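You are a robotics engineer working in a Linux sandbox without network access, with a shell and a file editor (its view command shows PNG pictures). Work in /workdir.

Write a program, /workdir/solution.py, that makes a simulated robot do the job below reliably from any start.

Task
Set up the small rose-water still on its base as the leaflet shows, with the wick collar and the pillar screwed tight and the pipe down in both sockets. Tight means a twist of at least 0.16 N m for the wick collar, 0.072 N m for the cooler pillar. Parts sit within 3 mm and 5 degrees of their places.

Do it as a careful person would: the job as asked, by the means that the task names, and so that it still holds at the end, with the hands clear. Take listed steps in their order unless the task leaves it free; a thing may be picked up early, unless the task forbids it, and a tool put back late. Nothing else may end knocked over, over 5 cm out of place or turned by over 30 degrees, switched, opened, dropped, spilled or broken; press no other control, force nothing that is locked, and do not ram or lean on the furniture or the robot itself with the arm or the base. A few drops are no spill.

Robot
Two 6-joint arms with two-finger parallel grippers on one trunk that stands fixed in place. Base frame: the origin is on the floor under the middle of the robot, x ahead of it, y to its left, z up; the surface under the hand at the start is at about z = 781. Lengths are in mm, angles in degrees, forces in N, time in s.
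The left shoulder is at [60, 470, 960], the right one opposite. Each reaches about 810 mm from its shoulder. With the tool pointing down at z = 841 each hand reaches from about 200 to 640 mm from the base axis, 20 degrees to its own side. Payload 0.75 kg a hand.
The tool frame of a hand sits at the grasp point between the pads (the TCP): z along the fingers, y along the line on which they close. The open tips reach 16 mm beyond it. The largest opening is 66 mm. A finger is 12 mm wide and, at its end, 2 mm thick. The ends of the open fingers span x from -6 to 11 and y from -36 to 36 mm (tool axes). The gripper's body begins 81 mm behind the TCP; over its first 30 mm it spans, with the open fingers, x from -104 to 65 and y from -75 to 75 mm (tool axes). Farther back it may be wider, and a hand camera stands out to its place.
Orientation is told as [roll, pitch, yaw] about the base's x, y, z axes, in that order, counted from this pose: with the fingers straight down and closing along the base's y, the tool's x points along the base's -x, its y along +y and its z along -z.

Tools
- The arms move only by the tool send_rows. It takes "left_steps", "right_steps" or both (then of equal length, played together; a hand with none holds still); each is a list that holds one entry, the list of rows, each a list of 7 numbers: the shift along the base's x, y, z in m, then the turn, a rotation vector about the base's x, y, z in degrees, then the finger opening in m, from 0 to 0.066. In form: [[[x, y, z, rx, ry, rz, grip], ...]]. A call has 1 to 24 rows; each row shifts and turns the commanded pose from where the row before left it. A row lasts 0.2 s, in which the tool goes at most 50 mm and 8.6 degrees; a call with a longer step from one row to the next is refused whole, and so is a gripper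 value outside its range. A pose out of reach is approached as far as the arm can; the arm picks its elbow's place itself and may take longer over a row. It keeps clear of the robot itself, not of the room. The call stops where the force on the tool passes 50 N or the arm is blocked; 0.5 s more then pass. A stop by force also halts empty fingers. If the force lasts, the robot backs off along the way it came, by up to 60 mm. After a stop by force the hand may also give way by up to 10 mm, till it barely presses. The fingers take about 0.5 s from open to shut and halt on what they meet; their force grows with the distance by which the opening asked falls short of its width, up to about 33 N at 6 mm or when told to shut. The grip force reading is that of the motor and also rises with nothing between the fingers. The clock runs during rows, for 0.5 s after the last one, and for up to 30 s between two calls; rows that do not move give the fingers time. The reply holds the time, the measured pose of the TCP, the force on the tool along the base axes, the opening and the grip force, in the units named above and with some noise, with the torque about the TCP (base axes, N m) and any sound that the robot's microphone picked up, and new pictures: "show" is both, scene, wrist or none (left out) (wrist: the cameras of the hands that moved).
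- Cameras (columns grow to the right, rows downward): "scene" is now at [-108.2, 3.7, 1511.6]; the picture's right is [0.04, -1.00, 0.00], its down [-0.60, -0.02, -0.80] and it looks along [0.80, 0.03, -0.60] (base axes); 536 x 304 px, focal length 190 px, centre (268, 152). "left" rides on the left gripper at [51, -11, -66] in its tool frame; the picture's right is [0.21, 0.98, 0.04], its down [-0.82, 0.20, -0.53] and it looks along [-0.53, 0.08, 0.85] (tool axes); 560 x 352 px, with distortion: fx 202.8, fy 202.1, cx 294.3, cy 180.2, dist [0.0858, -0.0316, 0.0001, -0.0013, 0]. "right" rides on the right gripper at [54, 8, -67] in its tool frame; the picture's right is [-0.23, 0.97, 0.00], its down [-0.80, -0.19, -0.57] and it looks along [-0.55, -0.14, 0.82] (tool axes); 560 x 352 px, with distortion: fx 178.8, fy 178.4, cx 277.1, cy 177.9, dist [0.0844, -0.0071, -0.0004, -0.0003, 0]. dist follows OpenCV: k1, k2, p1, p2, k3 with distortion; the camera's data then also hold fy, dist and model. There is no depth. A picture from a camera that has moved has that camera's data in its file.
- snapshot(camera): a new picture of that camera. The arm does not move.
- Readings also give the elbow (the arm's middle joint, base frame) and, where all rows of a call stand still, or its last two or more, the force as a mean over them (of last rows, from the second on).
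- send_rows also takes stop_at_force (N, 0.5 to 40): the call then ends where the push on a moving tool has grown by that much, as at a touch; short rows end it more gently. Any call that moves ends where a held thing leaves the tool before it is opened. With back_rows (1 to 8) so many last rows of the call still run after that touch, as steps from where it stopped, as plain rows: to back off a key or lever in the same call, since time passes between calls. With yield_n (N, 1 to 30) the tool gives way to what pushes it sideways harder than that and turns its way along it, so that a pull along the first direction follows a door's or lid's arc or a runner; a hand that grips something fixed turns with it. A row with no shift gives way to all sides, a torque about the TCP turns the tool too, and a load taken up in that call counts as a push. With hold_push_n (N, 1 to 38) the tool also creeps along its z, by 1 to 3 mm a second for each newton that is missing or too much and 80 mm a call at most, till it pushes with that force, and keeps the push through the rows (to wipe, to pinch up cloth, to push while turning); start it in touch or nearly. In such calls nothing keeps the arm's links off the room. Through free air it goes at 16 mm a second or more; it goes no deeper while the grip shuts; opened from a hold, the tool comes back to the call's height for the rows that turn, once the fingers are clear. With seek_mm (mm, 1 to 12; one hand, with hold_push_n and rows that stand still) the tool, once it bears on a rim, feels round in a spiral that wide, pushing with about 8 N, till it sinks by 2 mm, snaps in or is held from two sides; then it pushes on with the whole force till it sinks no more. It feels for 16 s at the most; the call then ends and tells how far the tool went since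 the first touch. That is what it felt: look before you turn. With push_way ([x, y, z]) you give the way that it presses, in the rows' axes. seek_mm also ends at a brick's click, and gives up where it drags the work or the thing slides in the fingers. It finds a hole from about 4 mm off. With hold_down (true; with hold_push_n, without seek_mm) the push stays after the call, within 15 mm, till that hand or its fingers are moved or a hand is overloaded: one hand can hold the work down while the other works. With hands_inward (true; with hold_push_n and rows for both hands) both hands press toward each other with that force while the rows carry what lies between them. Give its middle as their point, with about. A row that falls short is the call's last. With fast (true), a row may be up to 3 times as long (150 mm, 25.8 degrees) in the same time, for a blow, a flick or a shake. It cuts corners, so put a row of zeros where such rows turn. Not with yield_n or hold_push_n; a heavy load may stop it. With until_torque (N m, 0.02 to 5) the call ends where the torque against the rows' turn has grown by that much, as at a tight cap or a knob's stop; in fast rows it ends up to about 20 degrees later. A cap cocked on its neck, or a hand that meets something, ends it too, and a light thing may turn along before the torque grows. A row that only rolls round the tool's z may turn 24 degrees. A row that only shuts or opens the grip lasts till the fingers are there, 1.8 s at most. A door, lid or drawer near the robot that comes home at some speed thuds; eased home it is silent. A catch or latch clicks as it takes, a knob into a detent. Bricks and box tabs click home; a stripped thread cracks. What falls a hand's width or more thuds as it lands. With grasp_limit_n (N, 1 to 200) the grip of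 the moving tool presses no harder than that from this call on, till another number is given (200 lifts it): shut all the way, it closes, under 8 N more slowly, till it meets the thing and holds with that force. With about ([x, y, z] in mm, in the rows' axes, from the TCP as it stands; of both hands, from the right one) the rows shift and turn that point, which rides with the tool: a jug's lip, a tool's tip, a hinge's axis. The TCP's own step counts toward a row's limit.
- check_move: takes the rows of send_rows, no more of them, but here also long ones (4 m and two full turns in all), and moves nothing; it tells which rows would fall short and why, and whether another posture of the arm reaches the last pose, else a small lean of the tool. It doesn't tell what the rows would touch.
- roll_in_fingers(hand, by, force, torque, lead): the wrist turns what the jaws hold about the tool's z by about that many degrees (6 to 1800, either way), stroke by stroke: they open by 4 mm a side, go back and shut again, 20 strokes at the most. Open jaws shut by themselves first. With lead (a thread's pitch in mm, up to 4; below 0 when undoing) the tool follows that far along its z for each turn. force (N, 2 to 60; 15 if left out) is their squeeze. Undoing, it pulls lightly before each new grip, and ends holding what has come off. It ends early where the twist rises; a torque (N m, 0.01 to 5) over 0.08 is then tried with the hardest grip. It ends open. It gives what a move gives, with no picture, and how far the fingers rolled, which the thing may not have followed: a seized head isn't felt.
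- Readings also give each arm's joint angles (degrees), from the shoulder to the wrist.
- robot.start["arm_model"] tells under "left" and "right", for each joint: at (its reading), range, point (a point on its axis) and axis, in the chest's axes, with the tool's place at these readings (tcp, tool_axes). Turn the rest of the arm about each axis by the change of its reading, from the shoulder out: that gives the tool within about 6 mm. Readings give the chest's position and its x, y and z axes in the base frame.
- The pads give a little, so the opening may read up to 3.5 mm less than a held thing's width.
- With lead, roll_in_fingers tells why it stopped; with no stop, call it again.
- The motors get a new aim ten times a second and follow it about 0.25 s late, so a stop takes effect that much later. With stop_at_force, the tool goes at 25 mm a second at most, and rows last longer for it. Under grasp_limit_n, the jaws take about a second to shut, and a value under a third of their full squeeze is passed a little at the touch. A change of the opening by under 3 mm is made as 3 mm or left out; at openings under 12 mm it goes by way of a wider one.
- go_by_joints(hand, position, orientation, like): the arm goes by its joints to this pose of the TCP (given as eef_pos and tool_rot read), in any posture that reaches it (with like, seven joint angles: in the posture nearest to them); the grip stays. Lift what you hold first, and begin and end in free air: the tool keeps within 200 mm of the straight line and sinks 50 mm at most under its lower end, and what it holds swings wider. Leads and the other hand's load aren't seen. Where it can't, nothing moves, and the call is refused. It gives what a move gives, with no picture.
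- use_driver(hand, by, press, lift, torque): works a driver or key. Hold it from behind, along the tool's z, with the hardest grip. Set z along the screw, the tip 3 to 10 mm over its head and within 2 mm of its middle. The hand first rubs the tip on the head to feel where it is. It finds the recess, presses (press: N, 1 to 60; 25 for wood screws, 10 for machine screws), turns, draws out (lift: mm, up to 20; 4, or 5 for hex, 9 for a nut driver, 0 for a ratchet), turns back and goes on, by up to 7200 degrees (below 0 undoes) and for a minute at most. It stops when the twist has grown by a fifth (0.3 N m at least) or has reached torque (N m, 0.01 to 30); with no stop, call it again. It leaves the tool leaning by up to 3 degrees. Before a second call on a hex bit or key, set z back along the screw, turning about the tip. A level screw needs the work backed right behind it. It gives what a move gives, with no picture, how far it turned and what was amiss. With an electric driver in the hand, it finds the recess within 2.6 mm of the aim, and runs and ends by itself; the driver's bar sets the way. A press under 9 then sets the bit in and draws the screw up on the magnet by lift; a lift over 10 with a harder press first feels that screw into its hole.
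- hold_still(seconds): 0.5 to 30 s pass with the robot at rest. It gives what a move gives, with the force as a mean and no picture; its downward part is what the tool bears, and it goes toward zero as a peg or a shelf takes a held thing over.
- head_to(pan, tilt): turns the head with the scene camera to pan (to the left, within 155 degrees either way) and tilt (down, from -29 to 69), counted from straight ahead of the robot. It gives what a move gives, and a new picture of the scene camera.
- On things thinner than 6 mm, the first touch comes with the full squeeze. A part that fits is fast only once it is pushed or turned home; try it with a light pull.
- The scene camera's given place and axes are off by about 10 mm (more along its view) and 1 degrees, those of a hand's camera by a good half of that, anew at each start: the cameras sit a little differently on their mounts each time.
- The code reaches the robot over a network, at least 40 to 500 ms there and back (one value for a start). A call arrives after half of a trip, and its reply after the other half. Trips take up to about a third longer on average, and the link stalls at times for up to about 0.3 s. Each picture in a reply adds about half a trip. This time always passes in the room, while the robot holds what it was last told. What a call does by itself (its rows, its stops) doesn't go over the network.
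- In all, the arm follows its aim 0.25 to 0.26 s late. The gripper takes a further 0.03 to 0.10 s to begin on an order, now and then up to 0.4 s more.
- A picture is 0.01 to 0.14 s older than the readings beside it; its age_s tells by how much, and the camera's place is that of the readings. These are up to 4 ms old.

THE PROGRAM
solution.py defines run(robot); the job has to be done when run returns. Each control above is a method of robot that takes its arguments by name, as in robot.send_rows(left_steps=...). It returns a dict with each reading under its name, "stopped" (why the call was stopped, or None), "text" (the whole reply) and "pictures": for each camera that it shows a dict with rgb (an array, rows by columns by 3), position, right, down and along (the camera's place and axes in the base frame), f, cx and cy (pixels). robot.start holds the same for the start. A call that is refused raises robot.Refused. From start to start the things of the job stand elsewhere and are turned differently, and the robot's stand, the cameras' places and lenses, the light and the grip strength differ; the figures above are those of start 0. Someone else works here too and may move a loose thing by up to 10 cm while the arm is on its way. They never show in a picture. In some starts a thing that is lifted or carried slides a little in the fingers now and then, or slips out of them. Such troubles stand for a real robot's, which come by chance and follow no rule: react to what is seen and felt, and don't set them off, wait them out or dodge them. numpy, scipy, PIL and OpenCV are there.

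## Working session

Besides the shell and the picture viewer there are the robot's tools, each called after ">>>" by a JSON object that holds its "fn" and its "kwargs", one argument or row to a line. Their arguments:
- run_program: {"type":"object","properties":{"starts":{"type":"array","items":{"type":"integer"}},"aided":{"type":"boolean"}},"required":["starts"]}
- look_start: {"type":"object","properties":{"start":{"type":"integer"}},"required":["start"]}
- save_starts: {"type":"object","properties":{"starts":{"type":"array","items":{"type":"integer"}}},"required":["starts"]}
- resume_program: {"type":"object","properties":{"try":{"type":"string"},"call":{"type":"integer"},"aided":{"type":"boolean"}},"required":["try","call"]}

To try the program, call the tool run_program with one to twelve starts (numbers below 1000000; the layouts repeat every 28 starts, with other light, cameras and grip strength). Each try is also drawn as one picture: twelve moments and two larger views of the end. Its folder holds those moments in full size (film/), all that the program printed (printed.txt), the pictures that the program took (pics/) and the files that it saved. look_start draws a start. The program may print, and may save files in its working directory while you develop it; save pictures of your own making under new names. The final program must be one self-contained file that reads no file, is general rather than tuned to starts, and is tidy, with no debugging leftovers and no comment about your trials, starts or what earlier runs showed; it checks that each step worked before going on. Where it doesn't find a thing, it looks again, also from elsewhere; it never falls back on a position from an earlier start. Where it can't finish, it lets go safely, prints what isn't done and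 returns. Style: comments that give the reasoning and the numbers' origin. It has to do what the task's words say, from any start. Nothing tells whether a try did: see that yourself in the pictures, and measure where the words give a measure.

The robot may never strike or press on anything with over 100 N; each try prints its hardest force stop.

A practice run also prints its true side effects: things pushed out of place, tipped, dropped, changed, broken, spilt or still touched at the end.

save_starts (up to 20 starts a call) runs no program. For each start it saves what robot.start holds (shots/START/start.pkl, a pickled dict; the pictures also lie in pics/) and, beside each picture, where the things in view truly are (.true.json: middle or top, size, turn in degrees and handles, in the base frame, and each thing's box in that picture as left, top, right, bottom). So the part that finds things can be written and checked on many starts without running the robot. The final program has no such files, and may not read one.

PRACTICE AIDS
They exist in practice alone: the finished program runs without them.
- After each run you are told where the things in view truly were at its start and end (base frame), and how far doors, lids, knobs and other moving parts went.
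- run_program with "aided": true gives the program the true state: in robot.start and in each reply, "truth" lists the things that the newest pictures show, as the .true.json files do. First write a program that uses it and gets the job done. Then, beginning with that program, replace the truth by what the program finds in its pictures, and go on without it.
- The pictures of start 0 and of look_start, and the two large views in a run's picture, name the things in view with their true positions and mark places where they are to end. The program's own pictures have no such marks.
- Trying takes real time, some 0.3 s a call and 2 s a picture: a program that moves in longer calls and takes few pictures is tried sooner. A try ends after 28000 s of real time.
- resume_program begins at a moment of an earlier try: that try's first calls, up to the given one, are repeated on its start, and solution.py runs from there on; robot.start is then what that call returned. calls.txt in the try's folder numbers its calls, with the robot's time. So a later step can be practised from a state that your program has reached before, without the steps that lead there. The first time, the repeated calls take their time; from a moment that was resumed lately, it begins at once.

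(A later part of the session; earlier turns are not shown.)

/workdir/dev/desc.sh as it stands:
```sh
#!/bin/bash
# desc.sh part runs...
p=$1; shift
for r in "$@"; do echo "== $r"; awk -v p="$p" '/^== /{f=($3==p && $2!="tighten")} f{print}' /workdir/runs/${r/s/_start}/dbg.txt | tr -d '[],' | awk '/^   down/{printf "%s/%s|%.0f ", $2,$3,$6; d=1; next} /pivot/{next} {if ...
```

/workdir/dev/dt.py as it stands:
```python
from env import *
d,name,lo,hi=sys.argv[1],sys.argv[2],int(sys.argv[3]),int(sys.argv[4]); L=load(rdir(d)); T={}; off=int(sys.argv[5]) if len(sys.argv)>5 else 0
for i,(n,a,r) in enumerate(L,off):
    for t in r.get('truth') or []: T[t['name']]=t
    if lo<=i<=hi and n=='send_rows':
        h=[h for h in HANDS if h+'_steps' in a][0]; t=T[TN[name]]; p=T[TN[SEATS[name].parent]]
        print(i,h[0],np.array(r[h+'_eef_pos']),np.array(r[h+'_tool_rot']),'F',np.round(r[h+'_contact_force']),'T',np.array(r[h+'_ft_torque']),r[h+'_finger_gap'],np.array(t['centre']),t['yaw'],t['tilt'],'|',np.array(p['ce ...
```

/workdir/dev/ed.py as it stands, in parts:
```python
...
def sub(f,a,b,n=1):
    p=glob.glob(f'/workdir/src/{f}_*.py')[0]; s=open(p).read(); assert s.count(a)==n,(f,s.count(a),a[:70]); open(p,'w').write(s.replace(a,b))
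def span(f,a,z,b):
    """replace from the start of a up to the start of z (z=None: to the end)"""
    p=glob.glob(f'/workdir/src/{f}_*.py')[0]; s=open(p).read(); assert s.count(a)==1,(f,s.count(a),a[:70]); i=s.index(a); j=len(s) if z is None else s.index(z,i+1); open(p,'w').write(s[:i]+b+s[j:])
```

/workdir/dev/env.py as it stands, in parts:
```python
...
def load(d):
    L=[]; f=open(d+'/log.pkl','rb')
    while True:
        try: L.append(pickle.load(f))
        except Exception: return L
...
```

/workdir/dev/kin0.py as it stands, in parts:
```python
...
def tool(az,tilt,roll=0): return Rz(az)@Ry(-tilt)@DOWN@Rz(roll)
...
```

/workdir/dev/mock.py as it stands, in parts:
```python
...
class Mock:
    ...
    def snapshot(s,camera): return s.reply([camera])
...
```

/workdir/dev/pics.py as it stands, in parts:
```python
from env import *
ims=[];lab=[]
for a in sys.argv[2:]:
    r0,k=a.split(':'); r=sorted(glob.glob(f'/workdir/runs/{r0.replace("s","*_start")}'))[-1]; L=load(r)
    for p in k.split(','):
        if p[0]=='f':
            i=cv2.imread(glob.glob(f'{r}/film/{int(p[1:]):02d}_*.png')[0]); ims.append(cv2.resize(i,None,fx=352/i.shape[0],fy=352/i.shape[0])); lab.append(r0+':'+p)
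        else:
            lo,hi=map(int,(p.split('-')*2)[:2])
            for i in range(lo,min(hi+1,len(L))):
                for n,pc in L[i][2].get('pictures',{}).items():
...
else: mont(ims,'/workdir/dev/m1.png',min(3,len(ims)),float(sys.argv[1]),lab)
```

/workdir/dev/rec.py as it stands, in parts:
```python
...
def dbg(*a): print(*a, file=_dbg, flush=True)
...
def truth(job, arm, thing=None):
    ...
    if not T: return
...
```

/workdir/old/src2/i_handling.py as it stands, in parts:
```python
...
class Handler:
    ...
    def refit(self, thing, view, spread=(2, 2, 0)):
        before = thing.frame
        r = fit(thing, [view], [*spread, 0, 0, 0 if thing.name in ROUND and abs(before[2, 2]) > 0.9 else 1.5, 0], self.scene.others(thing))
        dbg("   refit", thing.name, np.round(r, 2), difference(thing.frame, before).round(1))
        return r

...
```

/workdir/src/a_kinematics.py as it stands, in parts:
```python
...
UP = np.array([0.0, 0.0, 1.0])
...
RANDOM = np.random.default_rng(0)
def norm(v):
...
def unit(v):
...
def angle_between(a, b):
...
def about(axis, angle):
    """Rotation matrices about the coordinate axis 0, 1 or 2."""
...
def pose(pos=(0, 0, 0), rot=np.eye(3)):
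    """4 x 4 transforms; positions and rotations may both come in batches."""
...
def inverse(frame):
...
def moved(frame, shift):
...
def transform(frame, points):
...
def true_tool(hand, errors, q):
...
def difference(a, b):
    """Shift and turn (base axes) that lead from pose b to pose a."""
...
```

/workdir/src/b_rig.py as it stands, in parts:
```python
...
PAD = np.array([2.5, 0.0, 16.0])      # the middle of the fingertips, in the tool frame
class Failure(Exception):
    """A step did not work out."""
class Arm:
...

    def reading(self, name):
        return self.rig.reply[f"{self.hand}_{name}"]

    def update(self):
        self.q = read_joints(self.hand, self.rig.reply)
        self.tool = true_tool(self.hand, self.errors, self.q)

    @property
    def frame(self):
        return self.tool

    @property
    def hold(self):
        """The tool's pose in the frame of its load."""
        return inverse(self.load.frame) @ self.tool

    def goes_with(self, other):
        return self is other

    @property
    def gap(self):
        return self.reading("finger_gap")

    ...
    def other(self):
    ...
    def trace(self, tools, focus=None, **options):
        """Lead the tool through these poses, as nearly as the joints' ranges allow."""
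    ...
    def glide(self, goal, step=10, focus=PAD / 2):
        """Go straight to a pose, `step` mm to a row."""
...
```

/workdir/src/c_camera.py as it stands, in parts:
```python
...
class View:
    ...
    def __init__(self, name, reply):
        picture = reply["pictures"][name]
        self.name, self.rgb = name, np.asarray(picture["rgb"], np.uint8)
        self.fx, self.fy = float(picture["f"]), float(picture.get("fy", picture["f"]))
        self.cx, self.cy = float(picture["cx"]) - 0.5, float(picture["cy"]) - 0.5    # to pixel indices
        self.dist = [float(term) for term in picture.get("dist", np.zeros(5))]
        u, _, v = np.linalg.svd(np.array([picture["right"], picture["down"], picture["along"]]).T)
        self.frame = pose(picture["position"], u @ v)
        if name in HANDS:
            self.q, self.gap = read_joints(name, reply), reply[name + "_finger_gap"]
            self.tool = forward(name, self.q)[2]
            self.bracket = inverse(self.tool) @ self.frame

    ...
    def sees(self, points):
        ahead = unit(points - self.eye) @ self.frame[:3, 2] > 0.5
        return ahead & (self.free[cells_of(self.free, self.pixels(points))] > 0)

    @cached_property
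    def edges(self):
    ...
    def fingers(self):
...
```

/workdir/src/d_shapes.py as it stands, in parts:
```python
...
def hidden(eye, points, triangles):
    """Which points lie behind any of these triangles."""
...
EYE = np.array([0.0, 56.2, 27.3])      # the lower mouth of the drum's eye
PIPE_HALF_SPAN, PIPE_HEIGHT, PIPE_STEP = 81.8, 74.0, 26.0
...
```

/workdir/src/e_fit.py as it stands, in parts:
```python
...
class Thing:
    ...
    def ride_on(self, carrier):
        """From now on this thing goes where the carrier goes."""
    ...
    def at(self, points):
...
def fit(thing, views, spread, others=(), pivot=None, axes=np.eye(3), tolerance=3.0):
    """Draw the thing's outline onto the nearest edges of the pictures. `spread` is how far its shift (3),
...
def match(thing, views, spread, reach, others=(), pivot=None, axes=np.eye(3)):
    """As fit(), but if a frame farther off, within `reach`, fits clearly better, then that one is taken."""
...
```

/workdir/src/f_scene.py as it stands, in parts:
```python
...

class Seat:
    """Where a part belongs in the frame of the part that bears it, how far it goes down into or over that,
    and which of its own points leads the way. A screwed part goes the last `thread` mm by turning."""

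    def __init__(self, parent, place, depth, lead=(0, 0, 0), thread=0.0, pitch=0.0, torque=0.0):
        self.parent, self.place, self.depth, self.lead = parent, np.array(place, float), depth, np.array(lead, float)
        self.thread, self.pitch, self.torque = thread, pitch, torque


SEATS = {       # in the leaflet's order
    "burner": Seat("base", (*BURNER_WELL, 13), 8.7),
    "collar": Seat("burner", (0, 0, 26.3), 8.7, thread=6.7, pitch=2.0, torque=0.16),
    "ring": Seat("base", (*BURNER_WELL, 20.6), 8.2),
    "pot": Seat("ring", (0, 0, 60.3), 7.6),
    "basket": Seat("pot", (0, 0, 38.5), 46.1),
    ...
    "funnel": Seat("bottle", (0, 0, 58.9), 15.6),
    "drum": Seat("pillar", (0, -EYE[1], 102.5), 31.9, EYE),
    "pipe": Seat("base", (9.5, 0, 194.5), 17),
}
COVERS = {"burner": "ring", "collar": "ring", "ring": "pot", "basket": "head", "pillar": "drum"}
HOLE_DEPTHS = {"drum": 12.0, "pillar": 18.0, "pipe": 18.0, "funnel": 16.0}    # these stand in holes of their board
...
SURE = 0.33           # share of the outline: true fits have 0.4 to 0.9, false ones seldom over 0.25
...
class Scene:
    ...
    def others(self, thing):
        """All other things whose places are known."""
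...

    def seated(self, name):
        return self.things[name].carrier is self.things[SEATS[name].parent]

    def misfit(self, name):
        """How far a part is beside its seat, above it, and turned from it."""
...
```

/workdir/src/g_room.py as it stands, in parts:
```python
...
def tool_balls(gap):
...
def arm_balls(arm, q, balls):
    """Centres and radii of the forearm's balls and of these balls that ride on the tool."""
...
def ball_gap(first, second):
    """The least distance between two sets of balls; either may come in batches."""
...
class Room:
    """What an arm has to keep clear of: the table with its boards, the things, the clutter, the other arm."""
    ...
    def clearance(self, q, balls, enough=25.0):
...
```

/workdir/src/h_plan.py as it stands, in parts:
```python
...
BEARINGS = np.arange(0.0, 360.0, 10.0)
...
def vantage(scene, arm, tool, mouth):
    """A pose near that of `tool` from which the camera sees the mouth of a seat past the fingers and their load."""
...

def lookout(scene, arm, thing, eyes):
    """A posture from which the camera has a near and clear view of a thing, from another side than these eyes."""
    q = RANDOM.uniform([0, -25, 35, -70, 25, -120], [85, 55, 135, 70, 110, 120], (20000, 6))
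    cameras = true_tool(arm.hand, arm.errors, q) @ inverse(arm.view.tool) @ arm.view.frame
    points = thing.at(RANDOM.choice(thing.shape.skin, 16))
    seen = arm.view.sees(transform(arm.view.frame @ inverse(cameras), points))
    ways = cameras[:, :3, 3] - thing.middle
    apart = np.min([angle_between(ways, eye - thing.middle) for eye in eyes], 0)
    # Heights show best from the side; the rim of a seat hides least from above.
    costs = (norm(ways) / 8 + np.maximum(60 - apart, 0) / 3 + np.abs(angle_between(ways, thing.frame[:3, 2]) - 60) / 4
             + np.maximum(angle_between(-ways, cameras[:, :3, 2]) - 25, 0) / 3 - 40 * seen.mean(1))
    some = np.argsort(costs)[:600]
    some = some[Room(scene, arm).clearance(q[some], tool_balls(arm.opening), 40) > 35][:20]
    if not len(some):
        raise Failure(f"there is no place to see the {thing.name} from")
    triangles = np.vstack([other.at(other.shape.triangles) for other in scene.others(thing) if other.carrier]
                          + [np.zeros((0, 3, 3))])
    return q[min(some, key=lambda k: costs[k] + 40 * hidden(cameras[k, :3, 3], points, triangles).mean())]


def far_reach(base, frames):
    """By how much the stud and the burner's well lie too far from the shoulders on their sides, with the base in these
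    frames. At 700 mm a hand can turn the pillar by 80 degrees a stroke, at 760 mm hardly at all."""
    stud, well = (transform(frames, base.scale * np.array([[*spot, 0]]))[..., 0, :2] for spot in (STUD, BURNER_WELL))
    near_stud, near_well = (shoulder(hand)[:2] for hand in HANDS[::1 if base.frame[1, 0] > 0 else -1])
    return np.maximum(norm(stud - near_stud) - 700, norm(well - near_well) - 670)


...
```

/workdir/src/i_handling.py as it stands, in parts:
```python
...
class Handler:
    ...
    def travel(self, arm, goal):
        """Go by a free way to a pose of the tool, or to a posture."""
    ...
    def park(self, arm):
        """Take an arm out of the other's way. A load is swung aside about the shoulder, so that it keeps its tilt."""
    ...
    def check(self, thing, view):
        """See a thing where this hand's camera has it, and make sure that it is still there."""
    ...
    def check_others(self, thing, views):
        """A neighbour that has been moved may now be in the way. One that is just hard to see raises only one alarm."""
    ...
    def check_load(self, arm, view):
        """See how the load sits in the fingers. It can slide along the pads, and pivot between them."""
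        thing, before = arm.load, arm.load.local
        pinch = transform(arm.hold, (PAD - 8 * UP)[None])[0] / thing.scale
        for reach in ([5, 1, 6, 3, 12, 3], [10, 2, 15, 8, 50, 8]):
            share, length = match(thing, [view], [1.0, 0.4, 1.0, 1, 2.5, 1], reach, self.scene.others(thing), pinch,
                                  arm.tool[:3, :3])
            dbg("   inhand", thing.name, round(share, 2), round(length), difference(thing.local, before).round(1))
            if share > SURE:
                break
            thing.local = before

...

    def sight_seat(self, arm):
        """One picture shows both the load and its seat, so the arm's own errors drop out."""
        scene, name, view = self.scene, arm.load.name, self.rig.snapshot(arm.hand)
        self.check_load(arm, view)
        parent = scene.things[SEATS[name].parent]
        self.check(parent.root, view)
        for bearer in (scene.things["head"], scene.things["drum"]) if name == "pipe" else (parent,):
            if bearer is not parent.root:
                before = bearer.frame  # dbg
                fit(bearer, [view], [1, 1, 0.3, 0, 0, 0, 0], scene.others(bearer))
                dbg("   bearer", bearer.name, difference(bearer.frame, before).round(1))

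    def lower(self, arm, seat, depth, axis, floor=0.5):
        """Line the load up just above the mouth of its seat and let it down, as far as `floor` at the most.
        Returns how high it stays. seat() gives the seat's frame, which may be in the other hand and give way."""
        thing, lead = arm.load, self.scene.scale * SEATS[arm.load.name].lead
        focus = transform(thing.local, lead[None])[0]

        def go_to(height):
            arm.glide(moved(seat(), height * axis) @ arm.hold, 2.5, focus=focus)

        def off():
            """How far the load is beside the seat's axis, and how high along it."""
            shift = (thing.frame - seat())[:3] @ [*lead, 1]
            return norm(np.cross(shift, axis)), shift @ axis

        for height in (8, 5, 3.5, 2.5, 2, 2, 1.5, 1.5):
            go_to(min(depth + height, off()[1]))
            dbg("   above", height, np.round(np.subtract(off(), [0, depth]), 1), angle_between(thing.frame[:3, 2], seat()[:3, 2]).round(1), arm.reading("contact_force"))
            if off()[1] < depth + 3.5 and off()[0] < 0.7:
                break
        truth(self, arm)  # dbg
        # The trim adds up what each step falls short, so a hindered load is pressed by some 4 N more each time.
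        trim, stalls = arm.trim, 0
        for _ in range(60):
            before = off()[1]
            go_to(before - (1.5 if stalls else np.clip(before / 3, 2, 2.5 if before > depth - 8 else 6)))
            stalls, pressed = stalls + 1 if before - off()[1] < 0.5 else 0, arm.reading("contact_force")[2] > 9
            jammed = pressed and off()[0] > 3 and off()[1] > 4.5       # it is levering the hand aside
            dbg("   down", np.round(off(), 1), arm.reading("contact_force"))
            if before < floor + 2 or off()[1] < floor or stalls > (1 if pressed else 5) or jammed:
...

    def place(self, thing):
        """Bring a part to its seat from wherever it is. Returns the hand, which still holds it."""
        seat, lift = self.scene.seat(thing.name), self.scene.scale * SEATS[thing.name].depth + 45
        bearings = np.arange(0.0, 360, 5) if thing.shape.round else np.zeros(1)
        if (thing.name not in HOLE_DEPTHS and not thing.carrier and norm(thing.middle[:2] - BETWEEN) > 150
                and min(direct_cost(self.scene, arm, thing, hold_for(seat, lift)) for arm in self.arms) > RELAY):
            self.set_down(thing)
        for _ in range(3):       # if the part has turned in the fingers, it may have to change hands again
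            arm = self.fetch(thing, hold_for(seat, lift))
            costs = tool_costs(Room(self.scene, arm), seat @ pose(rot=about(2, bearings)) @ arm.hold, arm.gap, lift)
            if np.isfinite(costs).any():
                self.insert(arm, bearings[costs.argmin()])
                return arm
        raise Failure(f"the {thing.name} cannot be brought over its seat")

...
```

```bash
cd /workdir; cp -r src old/src6
cd dev; cat ed.py; python3 - <<'E'
from ed import *
sub('c','''        self.frame = pose(picture["position"], u @ v)
''','''        self.frame = pose(picture["position"], u @ v)
        self.focus = None       # if set, only what is near these points counts as seen
''')
sub('c','''        ahead = unit(points - self.eye) @ self.frame[:3, 2] > 0.5
''','''        ahead = unit(points - self.eye) @ self.frame[:3, 2] > 0.5
        if self.focus is not None:
            ahead &= norm(points[..., None, :] - self.focus).min(-1) < 42
''')
span('f','class Seat:','SEATS = {','''class Seat:
    """Where a part belongs in the frame of the part that bears it, how far it goes down into or over that,
    and which of its own points lead the way. A screwed part goes the last `thread` mm by turning."""

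    def __init__(self, parent, place, depth, tips=((0, 0, 0),), thread=0.0, pitch=0.0, torque=0.0):
        self.parent, self.place, self.depth, self.tips = parent, np.array(place, float), depth, np.array(tips, float)
        self.lead, self.thread, self.pitch, self.torque = self.tips.mean(0), thread, pitch, torque


''')
sub('f','31.9, EYE),','31.9, [EYE]),')
sub('f','''(9.5, 0, 194.5), 17),
}
''','''(9.5, 0, 194.5), 17, [(-PIPE_HALF_SPAN, 0, PIPE_STEP), (PIPE_HALF_SPAN, 0, 0)]),
}
SNUG = ("pillar", "drum", "pipe")       # these have about a millimetre of play
''')
span('h','def lookout(','def far_reach','''def lookout(scene, arm, points, axis, eyes):
    """A posture from which the camera has a near and clear view of some points, from another side than these eyes."""
    q = RANDOM.uniform([0, -25, 35, -70, 25, -120], [85, 55, 135, 70, 110, 120], (20000, 6))
    cameras = true_tool(arm.hand, arm.errors, q) @ inverse(arm.view.tool) @ arm.view.frame
    seen = arm.view.sees(transform(arm.view.frame @ inverse(cameras), points))
    ways = cameras[:, :3, 3] - points.mean(0)
    apart = np.min([angle_between(ways, eye - points.mean(0)) for eye in eyes], 0)
    # Heights show best from the side; the rim of a seat hides least from above.
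    costs = (norm(ways) / 8 + np.maximum(60 - apart, 0) / 3 + np.abs(angle_between(ways, axis) - 60) / 4
             + np.maximum(angle_between(-ways, cameras[:, :3, 2]) - 25, 0) / 3 - 40 * seen.mean(1))
    some = np.argsort(costs)[:1500]
    some = some[Room(scene, arm).clearance(q[some], tool_balls(arm.opening), 40) > 35][:40]
    if not len(some):
        raise Failure(f"the {arm.hand} hand has no place to look from")
    triangles = np.vstack([other.at(other.shape.triangles) for other in scene.others(None) if other.carrier]
                          + [np.zeros((0, 3, 3))])
    other_arm = arm_balls(arm.other, arm.other.q, tool_balls(arm.other.gap))

    def screened(eye):
        lines = np.linspace(eye, points, 40, axis=1), np.zeros(40)
        return np.mean(hidden(eye, points, triangles) | (ball_gap(lines, other_arm) < 4))

    return q[min(some, key=lambda k: costs[k] + 40 * screened(cameras[k, :3, 3]))]


''')
span('i','    def sight_seat(','    def place(','''    def sight_seat(self, arm):
        """One picture shows both the load and its seat, so the arm's own errors drop out."""
        view = self.rig.snapshot(arm.hand)
        self.check_load(arm, view)
        self.check(self.scene.things[SEATS[arm.load.name].parent].root, view)
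        for bearer in self.scene.bearers(arm.load):
            if bearer is not bearer.root:
                before = bearer.frame  # dbg
                fit(bearer, [view], [1, 1, 0.3, 0, 0, 0, 0], self.scene.others(bearer))
                dbg("   bearer", bearer.name, difference(bearer.frame, before).round(1))

    def add_view(self, arm, views, stack):
        """Pictures are lined up by the stack of parts that they all show, so the arm's own errors drop out."""
        latest, before = self.rig.snapshot(arm.hand), stack.frame
        self.check(stack, latest)
        for view in views:
            view.frame = stack.frame @ inverse(before) @ view.frame
        views.append(copy(latest))

    def spot(self, arm):
        """A load often hides its seat from the hand that holds it. The other hand sees the gap from two sides."""
        scene, thing, spotter, views = self.scene, arm.load, arm.other, []
        base, hold, tips = scene.things["base"], arm.hold, SEATS[thing.name].tips
        gaps = thing.at((tips[:, None] + about(2, BEARINGS[::4]) @ [9, 0, -8]).reshape(-1, 3))
        for _ in range(2):
            self.travel(spotter, lookout(scene, spotter, gaps, UP, [view.eye for view in views or [arm.view]]))
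            self.add_view(spotter, views, base)
        self.park(spotter)
        before, was = thing.frame, scene.misfit(thing.name)  # dbg
        spread = np.array([2.5, 2.5, 2.5, 1, 1, 0 if thing.shape.round else 3])
        seen = \\
        match(thing, views, spread, 2.5 * spread, scene.others(thing))
        for view in views:
            view.focus = thing.at(tips - 8 * UP)
        for piece in (thing, *scene.bearers(thing)):
            b = piece.frame  # dbg
            r = \\
            fit(piece, views, [1, 1, 1, 0, 0, 0, 0], scene.others(piece), tolerance=2)
            dbg("   near", piece.name, np.round(r, 2), difference(piece.frame, b).round(1))
        # The hand knows where it grips its load; the two arms only disagree about where that is in the room.
        shift = (arm.tool - thing.frame @ hold)[:3, 3]
        thing.frame, base.frame = moved(thing.frame, shift), moved(base.frame, shift)
        dbg("   spot", np.round(seen, 2), [round(norm(v.eye - gaps.mean(0))) for v in views], angle_between(*(v.eye - gaps.mean(0) for v in views)).round(), "turn", difference(thing.frame, before)[3:].round(1), "shift", shift.round(1), "off", difference(inverse(scene.seat(thing.name)) @ thing.frame @ pose(thing.scale * thing.shape.middle), pose(thing.scale * thing.shape.middle)).round(1))
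        truth(self, arm)  # dbg

    def pivoted(self, arm):
        """A load that is caught far from the pads turns between them at 3 N, which is not felt. Returns the angle."""
        thing, before = arm.load, arm.load.local
        fit(thing, [self.rig.snapshot(arm.hand)], [0.2, 0.1, 0.2, 0.3, 4, 0, 0], self.scene.others(thing), arm.pinch,
            arm.tool[:3, :3], tolerance=5)
        angle = norm(difference(thing.local, before)[3:])
        dbg("   pivot", difference(thing.local, before).round(1))
        if angle < 1.2:       # within the fit's own scatter
            thing.local, angle = before, 0.0
        return angle

    def lower(self, arm, seat, depth, axis, floor=0.5):
        """Line the load up just above the mouth of its seat and let it down, as far as `floor` at the most.
        Returns how high it stays. seat() gives the seat's frame, which may be in the other hand and give way."""
        thing, lead, aside = arm.load, self.scene.scale * SEATS[arm.load.name].lead, np.zeros(3)

        def go_to(height):
            arm.glide(moved(seat(), aside + height * axis) @ arm.hold, 2.5, focus=thing.local[:3] @ [*lead, 1])

        def off():
            """How the load lies beside the seat's axis, and how high along it."""
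            shift = (thing.frame - seat())[:3] @ [*lead, 1] - aside
            return shift - shift @ axis * axis, shift @ axis

        for height in (8, 5, 3.5, 2.5, 2, 2, 1.5, 1.5):
            go_to(min(depth + height, off()[1]))
            dbg("   above", height, np.round([norm(off()[0]), off()[1] - depth], 1), angle_between(thing.frame[:3, 2], seat()[:3, 2]).round(1), arm.reading("contact_force"))
            if off()[1] < depth + 3.5 and norm(off()[0]) < 0.7:
                break
        truth(self, arm)  # dbg
        # The trim adds up what each step falls short, so a hindered load is pressed by some 4 N more each time.
        trim, stalls, turned = arm.trim, 0, 0.0
        for _ in range(60):
            before = off()[1]
            stride = 2.5 if before > depth - 8 else 6 if thing.shape.round else 4
            go_to(before - (1.5 if stalls else np.clip(before / 3, 2, stride)))
            angle = 0.0 if thing.shape.round else self.pivoted(arm)
            beside, height = off()
            turned, entered = turned + angle, height < depth - 4
            stalls, pressed = stalls + 1 if before - height < 0.5 else 0, arm.reading("contact_force")[2] > 9
            # It is levering the hand aside, or itself out of the fingers.
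            jammed = (pressed and norm(beside) > 3 or turned > (9 if entered else 3.5)) and height > 4.5
            dbg("   down", np.round([norm(beside), height], 1), arm.reading("contact_force"))
            if angle and entered and not jammed:
                aside, stalls = aside + beside, 0       # by now the load itself tells best where its seat is
            if before < floor + 2 or height < floor or stalls > (1 if pressed else 5) or jammed:
                break
        arm.trim = trim
        return np.inf if jammed else height

    def insert(self, arm, bearing):
        """Put the load into its seat, turned by `bearing`; a screwed part goes as far as the start of its thread."""
        scene, thing, seat = self.scene, arm.load, SEATS[arm.load.name]
        depth = scene.scale * (seat.depth - seat.thread)

        def above(height, aside=(0, 0)):
            return scene.seat(thing.name) @ pose([*aside, scene.scale * seat.thread + height], about(2, bearing))

        mouth = above(depth) @ pose(scene.scale * seat.lead)
        self.travel(arm, vantage(scene, arm, above(depth + 45) @ arm.hold, mouth))
        self.sight_seat(arm)
        self.travel(arm, above(depth + 35) @ arm.hold)
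        for attempt, aside in enumerate(((0, 0), (0, 0), (1.2, 0), (-0.6, 1), (-0.6, -1))):
            for _ in range(3):
                goal = above(depth + 14) @ arm.hold
                arm.glide(goal, 7)
                self.sight_seat(arm)
                if norm(difference(above(depth + 14) @ arm.hold, goal)) < 4:
                    break
            if (attempt or thing.name in SNUG) and not arm.other.load:
                self.spot(arm)
            height = self.lower(arm, partial(above, 0, aside), depth, above(0)[:3, 2], -7 if seat.thread else 0.5)
            # A thread has to be felt. The drum's weight locks its eye on the pin wherever it is let go, so it is
            # left hanging only to be gripped anew. Any other part that is well in slides the rest of the way.
            if height < (max(4.5, depth - 8) if thing.name != "drum" else 3 if attempt < 2 else depth / 2):
                return
        raise Failure(f"the {thing.name} does not go into its seat")

    def verify(self, arm, thing):
        """See from two sides, or from more if in doubt, that a part stands in its seat. Returns its height over that."""
        scene, seat, views = self.scene, SEATS[thing.name], []
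        parent, home = scene.things[seat.parent], pose(np.clip(scene.misfit(thing.name)[1], 0, seat.thread) * UP)
        yaw = 0 if thing.shape.round else 2
        spread = [0.5, 0.5, 2, 1, 1, 0] if seat.thread else [1, 1, 1.5, 1.5, 1.5, yaw]
        thing.ride_on(None)
        while len(views) < 4:
            thing.frame = scene.seat(thing.name) @ home
            if views:
                points = thing.at(RANDOM.choice(thing.shape.skin, 16))
                self.travel(arm, lookout(scene, arm, points, thing.frame[:3, 2], [view.eye for view in views]))
            self.add_view(arm, views, parent.root)
            thing.frame = scene.seat(thing.name) @ home
            if len(views) > 1:
                share, length = match(thing, views, spread, [4, 4, 10, 8, 8, 3 * yaw], scene.others(thing), seat.lead,
                                      thing.frame[:3, :3])
                beside, above, angle = scene.misfit(thing.name)
                dbg("   verify", thing.name, round(share, 2), round(length), np.round(scene.misfit(thing.name), 1))
                truth(self, None, thing)  # dbg
                # The task allows 3 mm and 5 degrees. A part that is caught on the rim of its seat is off by more.
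                if share > 0.7 * SURE and length > 60 and beside < 3.5 and -4 < above < 3 + seat.thread and angle < 5.5:
                    if seat.thread:
                        thing.frame = scene.seat(thing.name) @ pose(np.clip(above, 0, seat.thread) * UP)
                    thing.ride_on(parent)
                    self.check_others(thing, views)
                    return above
        raise Failure(f"the {thing.name} does not sit right")

''')
sub('i','''        seen = \\
        match(''','''        match(''')
sub('i','''            r = \\
            fit(''','''            fit(''')
sub('i','np.round(r, 2), ','np.round(fit(piece, views, [0] * 7, scene.others(piece)), 2), ')
sub('i','np.round(seen, 2), ','')
sub('i','''        pinch = transform(arm.hold, (PAD - 8 * UP)[None])[0] / thing.scale
''','')
sub('i','''self.scene.others(thing), pinch,
                                  arm.tool''','''self.scene.others(thing), arm.pinch,
                                  arm.tool''')
sub('b','''    def goes_with(self, other):
        return self is other
''','''    @property
    def pinch(self):
        """The point of its load that the pads have."""
        return self.hold[:3] @ [*PAD - 8 * UP, 1] / self.load.scale

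    def goes_with(self, other):
        return self is other
''')
sub('f','''    def seated(self, name):''','''    def bearers(self, thing):
        return [self.things[name] for name in (("head", "drum") if thing.name == "pipe" else (SEATS[thing.name].parent,))]

    def seated(self, name):''')
E
head -30 ../src/a_kinematics.py; sed -n 1,200p mock.py
```

```text
import glob
def sub(f,a,b,n=1):
    p=glob.glob(f'/workdir/src/{f}_*.py')[0]; s=open(p).read(); assert s.count(a)==n,(f,s.count(a),a[:70]); open(p,'w').write(s.replace(a,b))
def span(f,a,z,b):
    """replace from the start of a up to the start of z (z=None: to the end)"""
    p=glob.glob(f'/workdir/src/{f}_*.py')[0]; s=open(p).read(); assert s.count(a)==1,(f,s.count(a),a[:70]); i=s.index(a); j=len(s) if z is None else s.index(z,i+1); open(p,'w').write(s[:i]+b+s[j:])
from collections import Counter
from contextlib import suppress
from functools import cached_property, lru_cache, partial

import cv2
import numpy as np
from scipy import ndimage, sparse
from scipy.linalg import block_diag
from scipy.sparse.csgraph import connected_components
from scipy.spatial import cKDTree
from scipy.spatial.transform import Rotation

# ======================================================================================
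# Geometry and the arms' kinematics (mm and degrees throughout)
# ======================================================================================

HANDS = ("left", "right")
MIRROR = {"left": -1.0, "right": 1.0}     # joints 1, 4 and 6 of the left arm count the other way
UP = np.array([0.0, 0.0, 1.0])
TOOL_DOWN = np.diag([-1.0, 1.0, -1.0])    # the tool's axes at roll = pitch = yaw = 0
# Link sizes as robot.start["arm_model"] gives them; the upper arm has a 60 mm dog-leg.
UPPER_ARM = np.array([59.6, 0.0, 300.0])
FOREARM = 300.0
WRIST_TO_TCP = 199.9
# The joints' ranges, less the 3 to 5 degrees that the robot keeps off their ends, and short of a straight elbow or wrist.
JOINT_RANGE = np.array([[-170, -100, 16, -170, 5, -170], [170, 67.5, 173, 170, 122, 170]])
RANDOM = np.random.default_rng(0)


def norm(v):
"""offline kinematic mock: python3 mock.py LAYOUT[:drop1,drop2[:seed]] ...  (runs /workdir/solution.py built with rec)"""
import sys,os,time,traceback
sys.path.insert(0,'/workdir/dev'); from tab import truth as layout
os.makedirs(f'/tmp/mock{os.getpid()}',exist_ok=True); os.chdir(f'/tmp/mock{os.getpid()}')
exec(compile(open('/workdir/solution.py').read(),'/workdir/solution.py','exec'))
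EDG={}
def picture_edges(rgb): return EDG[int(rgb[0,0,0])+256*int(rgb[0,0,1])]
Arm.lag=lambda s,q: s.trim[0]+s.drag*(s.trim[1]-s.trim[0])
def make_scene(s):
    T=layout(s)
    for d in glob.glob(f'/workdir/runs/03*_start{s}/log.pkl')[:1]:
        f=open(d,'rb')
        for _ in range(12): T={**{t['name']:t for t in pickle.load(f)[2].get('truth',[])},**T}
    sc=Scene(); sc.things={n:tthing(n,T) for n in ('base',*SEATS)}; sc.scale=sc.things['base'].scale; sc.things['base'].frame=moved(sc.things['base'].frame,2*UP); sc.table=sc.things['base'].frame[2,3]
    for n,g in (('still pot board',('pot','ring','head','burner','basket')),('still cooler board',('pillar','bottle','drum','pipe','collar'))):
        sc.boards.append(Slab(pose([*T[n]['centre'][:2],sc.table+22],about(2,T[n]['yaw'])),np.array(T[n]['size'][:2])/2) if n in T else Slab(pose([*np.mean([sc.things[k].middle[:2] for k in g],0),sc.table+22]),np.array([140,110])))
    sc.front=min(t.middle[0] for t in sc.things.values()); sc.clutter=np.zeros((1,3)); return sc
class Hand:
    def __init__(s,h): s.hand=h; s.frame=forward(h,PARKED)[2]; s.gap=66.; s.on=None; s.off=np.zeros(3)
    def goes_with(s,o): return s is o
class Mock:
    class Refused(Exception): pass
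    def __init__(s,lay,drops,seed):
        s.sc=make_scene(lay); s.H={h:Hand(h) for h in HANDS}; s.t=0.; s.drops=drops; s.rng=np.random.default_rng(seed); s.wait=s.rng.integers(1,9); s.T={h:np.zeros(3) for h in HANDS}
        st=pickle.load(open(f'/workdir/shots/{lay}/start.pkl','rb')); s.pic=st['pictures']; s.br={h:View(h,st).bracket for h in HANDS}; s.start=s.reply()
    def reply(s,cams=(),stopped=None):
        r=dict(time_s=round(s.t,1),stopped=stopped,text='',pictures={})
        for h,a in s.H.items():
            r|={h+'_eef_pos':a.frame[:3,3].tolist(),h+'_tool_rot':Rotation.from_matrix(a.frame[:3,:3]@TOOL_DOWN).as_euler('xyz',degrees=True).tolist(),h+'_joint angles':np.insert(backward(h,a.frame),2,0).tolist(),h+'_finger_gap':round(a.gap,1),h+'_grip_force':0,h+'_contact_force':[0,0,0],h+'_ft_torque':s.T[h].tolist()}
        for c in cams:
            F=s.H[c].frame@s.br[c]; k=len(EDG)%60000; rgb=np.zeros((352,560,3),np.uint8); rgb[0,0,:2]=k%256,k//256
            r['pictures'][c]=dict(s.pic[c],rgb=rgb,position=F[:3,3],right=F[:3,0],down=F[:3,1],along=F[:3,2]); v=View(c,r); ts=[Thing(t.name,t.frame,t.scale) for t in s.sc.things.values()]
            a=s.rng.uniform(0,7,900); P=[s.rng.uniform(0,[560,352],(900,2))]; N=[np.c_[np.cos(a),np.sin(a)]]
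            for t in ts:
                l,n,w=visible_outline(t,v,[o for o in ts if o is not t]); m=(np.sin(l@[.2,.13,.3])<.7); P.append(v.pixels(t.at(l[m]))); N.append(n[m])
            P,N=np.vstack(P),np.vstack(N); P=np.vstack([P+d*N[:,::-1]*[1,-1] for d in(-1,0,1)]); EDG[k]=(P+s.rng.normal(0,.2,P.shape),np.tile(N,(3,1)),np.full(len(P),10.))
            if k>80: EDG[k-80]=None
        return r
    def snapshot(s,camera): return s.reply([camera])
    def head_to(s,**k): return s.reply()
    def go_by_joints(s,hand,position,orientation,like): s.H[hand].frame=pose(position,Rotation.from_euler('xyz',orientation,degrees=True).as_matrix()@TOOL_DOWN); return s.reply()
    def send_rows(s,show=None,grasp_limit_n=None,**steps):
        sc=s.sc; stopped=None
        for k,(rows,) in steps.items():
            a=s.H[k[:-6]]; o=s.H['left' if a.hand=='right' else 'right']; assert 0<len(rows)<=24; s.T[a.hand]=np.zeros(3)
            for r in map(np.array,rows):
                assert norm(r[:3])<=.05 and norm(r[3:6])<=8.6 and 0<=r[6]<=.066; s.t+=.2
                t=a.on if a.on and a.on.name!='base' else None
                if t and t.carrier is a and SEATS[t.name].thread and norm(r[3:6])>3 and np.all(np.abs(np.subtract(sc.misfit(t.name),[0,SEATS[t.name].thread,0]))<[2,3,4]): t.ride_on(sc.things[SEATS[t.name].parent]); t.frame=sc.seat(t.name)@pose(SEATS[t.name].thread*UP)
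                a.frame=pose(a.frame[:3,3]+1000*r[:3]-a.off,turn(r[3:6])@a.frame[:3,:3]); assert backward(a.hand,a.frame)[2]>12; a.off=np.zeros(3)
                if t and t.carrier is a and SEATS[t.name].thread and sc.misfit(t.name)[0]<3 and -15<sc.misfit(t.name)[1]<SEATS[t.name].thread: a.off=(SEATS[t.name].thread-sc.misfit(t.name)[1])*t.frame[:3,2]; a.frame=moved(a.frame,a.off)
                if t and SEATS[t.name].thread and sc.seated(t.name):
                    h=max(sc.misfit(t.name)[1]+r[3:6]@t.frame[:3,2]*SEATS[t.name].pitch/360,0); t.frame=sc.seat(t.name)@pose(h*UP); s.T[a.hand]=.3*t.frame[:3,2]*(h<1e-6)
                if r[6]==0 and not a.on and a.gap>0:
                    g,a.gap=a.gap,0.
                    for t in sc.others(sc.things['base']) if s.t>40 else sc.others(None):
                        p=transform(inverse(a.frame),t.at(t.shape.skin)); p=p[(abs(p[:,0]-2.5)<5)&(abs(p[:,2]-6)<10)&(abs(p[:,1])<g/2+1)]
                        if len(p) and max(np.ptp(p[:,1]),4)>a.gap: a.gap=max(np.ptp(p[:,1]),4); a.on=t
                    if a.on and a.on.name=='collar' and sc.seated('collar') and not o.on: a.on=sc.things['burner']
                    if a.on and not(a.on.name!='base' and SEATS[a.on.name].thread and sc.seated(a.on.name)): a.on.ride_on(a)
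                elif r[6]>0:
                    a.gap=1000*r[6]; t,a.on=a.on,None
                    if t and t.name=='base': t.ride_on(None); t.frame=pose([*t.frame[:2,3],sc.table],about(2,heading(t.frame[:3,0])))
                    if t and t.carrier is a:
                        t.ride_on(None); b,h,an=sc.misfit(t.name)
                        if o.on and o.on.goes_with(t): o.on=t; t.ride_on(o)
                        elif b<2.5 and h<SEATS[t.name].depth+2 and an<6: t.ride_on(sc.things[SEATS[t.name].parent]); t.frame=sc.seat(t.name)@pose(SEATS[t.name].thread*UP)
            t=a.on
            if t and t.carrier is a and s.drops and t.name==s.drops[0] and norm(np.array(rows)[:,:3]).sum()>.02:
                s.wait-=2
                if s.wait<=0:
                    s.drops.pop(0); s.wait=s.rng.integers(1,9); a.on=None; a.gap=0.; t.ride_on(None); stopped='the held thing left the tool'; st=lying_turns(t.shape)
                    while True:
                        R=about(2,s.rng.uniform(0,360))@st[s.rng.integers(len(st))]; xy=s.rng.normal(t.middle[:2],80)[None]; p=sc.ground(xy,.6*t.shape.radius)[0]; e=t.scale*(t.shape.skin[::5]-t.shape.middle)@R.T; p=p-e[:,2].min()*UP
                        if xy[0,0]>sc.front and sc.ground(xy,.6*t.shape.radius)[0,2]==sc.ground(xy,-10)[0,2] and cKDTree(np.vstack([x.at(x.shape.skin[::3]) for x in sc.others(t) if x.name!='base'])).query(p+e)[0].min()>8: break
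                    t.frame=pose(p,R)@pose(-t.scale*t.shape.middle); print('   DROP',t.name,p.round(),angle_between(R[:,2],UP).round())
        s.t+=.7; return s.reply([k[:-6] for k in steps] if show else (),stopped)
for arg in sys.argv[1:]:
    lay,drops,seed=(arg.split(':')+['','0'][arg.count(':'):])[:3]; t0=time.time(); _dbg=open(f'/tmp/mock_{arg}.txt','w'); print('##',arg)
    def ex(job):
        job.scene=make_scene(int(lay))
        for a in job.arms: job.rig.snapshot(a.hand)
    Job.explore=ex; Rec.put=lambda *a:0
    try: m=Mock(int(lay),[d for d in drops.split(',') if d],int(seed)); run(m); print('  ',round(m.t),'sim s',round(time.time()-t0),'s',__import__('resource').getrusage(0).ru_maxrss//1024,'MB; not home:',[n for n in SEATS if not m.sc.seated(n) or m.sc.misfit(n)[1]>.1],flush=True)
    except Exception: print(''.join(traceback.format_exc().splitlines(True)[-8:]),flush=True)
```

```bash
cd /workdir; for s in 2 20 14 17 5; do echo "== $s"; awk '/^==/{st=$2" "$3} /TRUE/&&/base/{b=$NF; if(b!=p){printf "%s:%s(%s)  ", st==ps?"":st, b, $2; ps=st}; p=b} /^  base/{print}' runs/040_start$s/dbg.txt | cut -c1-700; echo; done; grep -n "ring" runs/040_start16/dbg.txt | tail -5; cd dev; python3 pics.py 1.0 040s16:f11,0-0
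```

```text
== 2
  base [-19. -22.   0.   0.  -0. -14.] 77.0 25.0 17.3 left
  base [-19. -23.  -0.   0.   0.  -8.] 34.0
seat burner:552,45,-72(115)  seat pillar:552,45,-71(713)  :553,45,-71(727)  tighten pillar:552,44,-71(769)  :552,44,-72(778)  :551,43,-72(795)  :550,43,-73(846)  :550,42,-73(847)  :549,42,-73(854)  :551,42,-73(863)  :550,42,-73(872)  :550,41,-73(873)  :549,41,-73(889)  :549,40,-73(896)  :548,40,-74(903)  :548,39,-74(918)  :549,39,-74(926)  :548,39,-74(936)  :548,38,-74(945)  :547,38,-74(986)  :547,38,-75(996)  :546,37,-75(1006)  :545,36,-75(1022)  :546,36,-75(1030)  :545,36,-75(1040)  :545,36,-76(1047)  :545,35,-76(1056)  :544,35,-76(1070)  :545,35,-76(1078)  :544,35,-76(1102)  :544,34,-76(1103)  :542,33,-77(1122)  

== 20
  base [-19. -22.   0.  -0.  -0. -14.] 55.0 2.0 14.3 left
  base [-11. -20.   0.   0.  -0.  -3.] 29.0
seat burner:542,64,-72(97)  seat pillar:543,64,-72(635)  tighten pillar:543,64,-71(652)  :543,64,-72(654)  :542,64,-72(663)  :543,64,-72(664)  :542,64,-72(665)  :543,64,-71(672)  :544,64,-71(680)  :543,64,-71(682)  :544,63,-71(696)  :544,64,-71(697)  :544,63,-71(698)  :544,62,-72(758)  :544,62,-71(773)  :545,62,-71(780)  :544,62,-71(782)  :545,62,-71(788)  :546,62,-71(796)  :545,62,-71(798)  :544,61,-72(806)  :545,61,-71(815)  :544,60,-72(817)  :543,60,-72(836)  :544,60,-72(837)  :543,60,-72(838)  :543,59,-72(856)  :542,59,-72(864)  :543,59,-72(871)  :542,59,-73(872)  :543,59,-72(878)  :543,59,-73(894)  :542,59,-73(896)  :542,58,-73(904)  :542,59,-73(911)  :542,58,-73(912)  :543,58,-73(918) 

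== 14
  base [-10. -22.   0.  -0.  -0.  -1.] 25.0 0.0 14.3 left
  base [ -9. -22.  -0.   0.  -0.   0.] 4.0
seat burner:500,85,-79(96)  :499,84,-79(431)  seat pillar:500,84,-79(623)  tighten pillar:499,83,-79(643)  :500,84,-79(644)  :499,83,-79(653)  :501,84,-78(656)  :500,83,-79(665)  :500,83,-78(674)  :501,83,-78(675)  :499,83,-79(676)  :500,83,-79(677)  :499,82,-79(685)  :500,83,-79(686)  :499,82,-79(695)  :500,83,-79(696)  :501,83,-78(704)  :500,82,-79(706)  :501,83,-78(707)  :501,82,-79(718)  :501,82,-78(719)  :500,82,-79(729)  :499,81,-79(730)  :498,81,-80(741)  :499,81,-79(742)  :498,81,-80(751)  :497,80,-80(762)  :496,79,-81(782)  :497,80,-80(783)  :496,79,-81(792)  :496,79,-80(803)  :497,79,-80(809)  :496,79,-81(821)  :495,78,-81(837)  :495,80,-81(846)  :495,79,-81(852)  :494,79,-81(860) 

== 17
seat burner:471,-28,-85(81)  seat pillar:473,-29,-85(558)  tighten pillar:474,-29,-84(678)  :473,-29,-85(685)  :472,-30,-85(800)  :471,-30,-85(852)  :472,-30,-85(872)  :471,-31,-85(875)  :471,-31,-86(894)  seat bottle:471,-31,-85(954)  

== 5
seat burner:547,42,-99(38)  :547,43,-99(287)  tighten pillar:546,43,-99(502)  :546,42,-99(515)  :545,42,-99(516)  :544,42,-100(526)  :543,42,-100(527)  :541,41,-101(547)  :540,41,-101(570)  :539,41,-101(583)  :539,41,-102(594)  :538,41,-102(595)  :537,41,-102(608)  :537,40,-102(619)  :536,40,-103(641)  :535,40,-103(651)  :534,40,-103(652)  :534,40,-104(661)  :533,40,-104(677)  :533,39,-104(687)  :532,39,-104(698)  :531,39,-105(719)  :529,39,-105(720)  :529,39,-106(728)  :529,38,-106(737)  :528,38,-106(745)  :526,37,-107(746)  :525,37,-107(747)  :525,38,-107(763)  :524,37,-107(770)  :522,36,-108(771)  :521,36,-109(772)  

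4:   found? ring [ 688. -335.  842.] 0.0 [0.42] 0.76 False
267:== seat ring call 302 t 499.5
```

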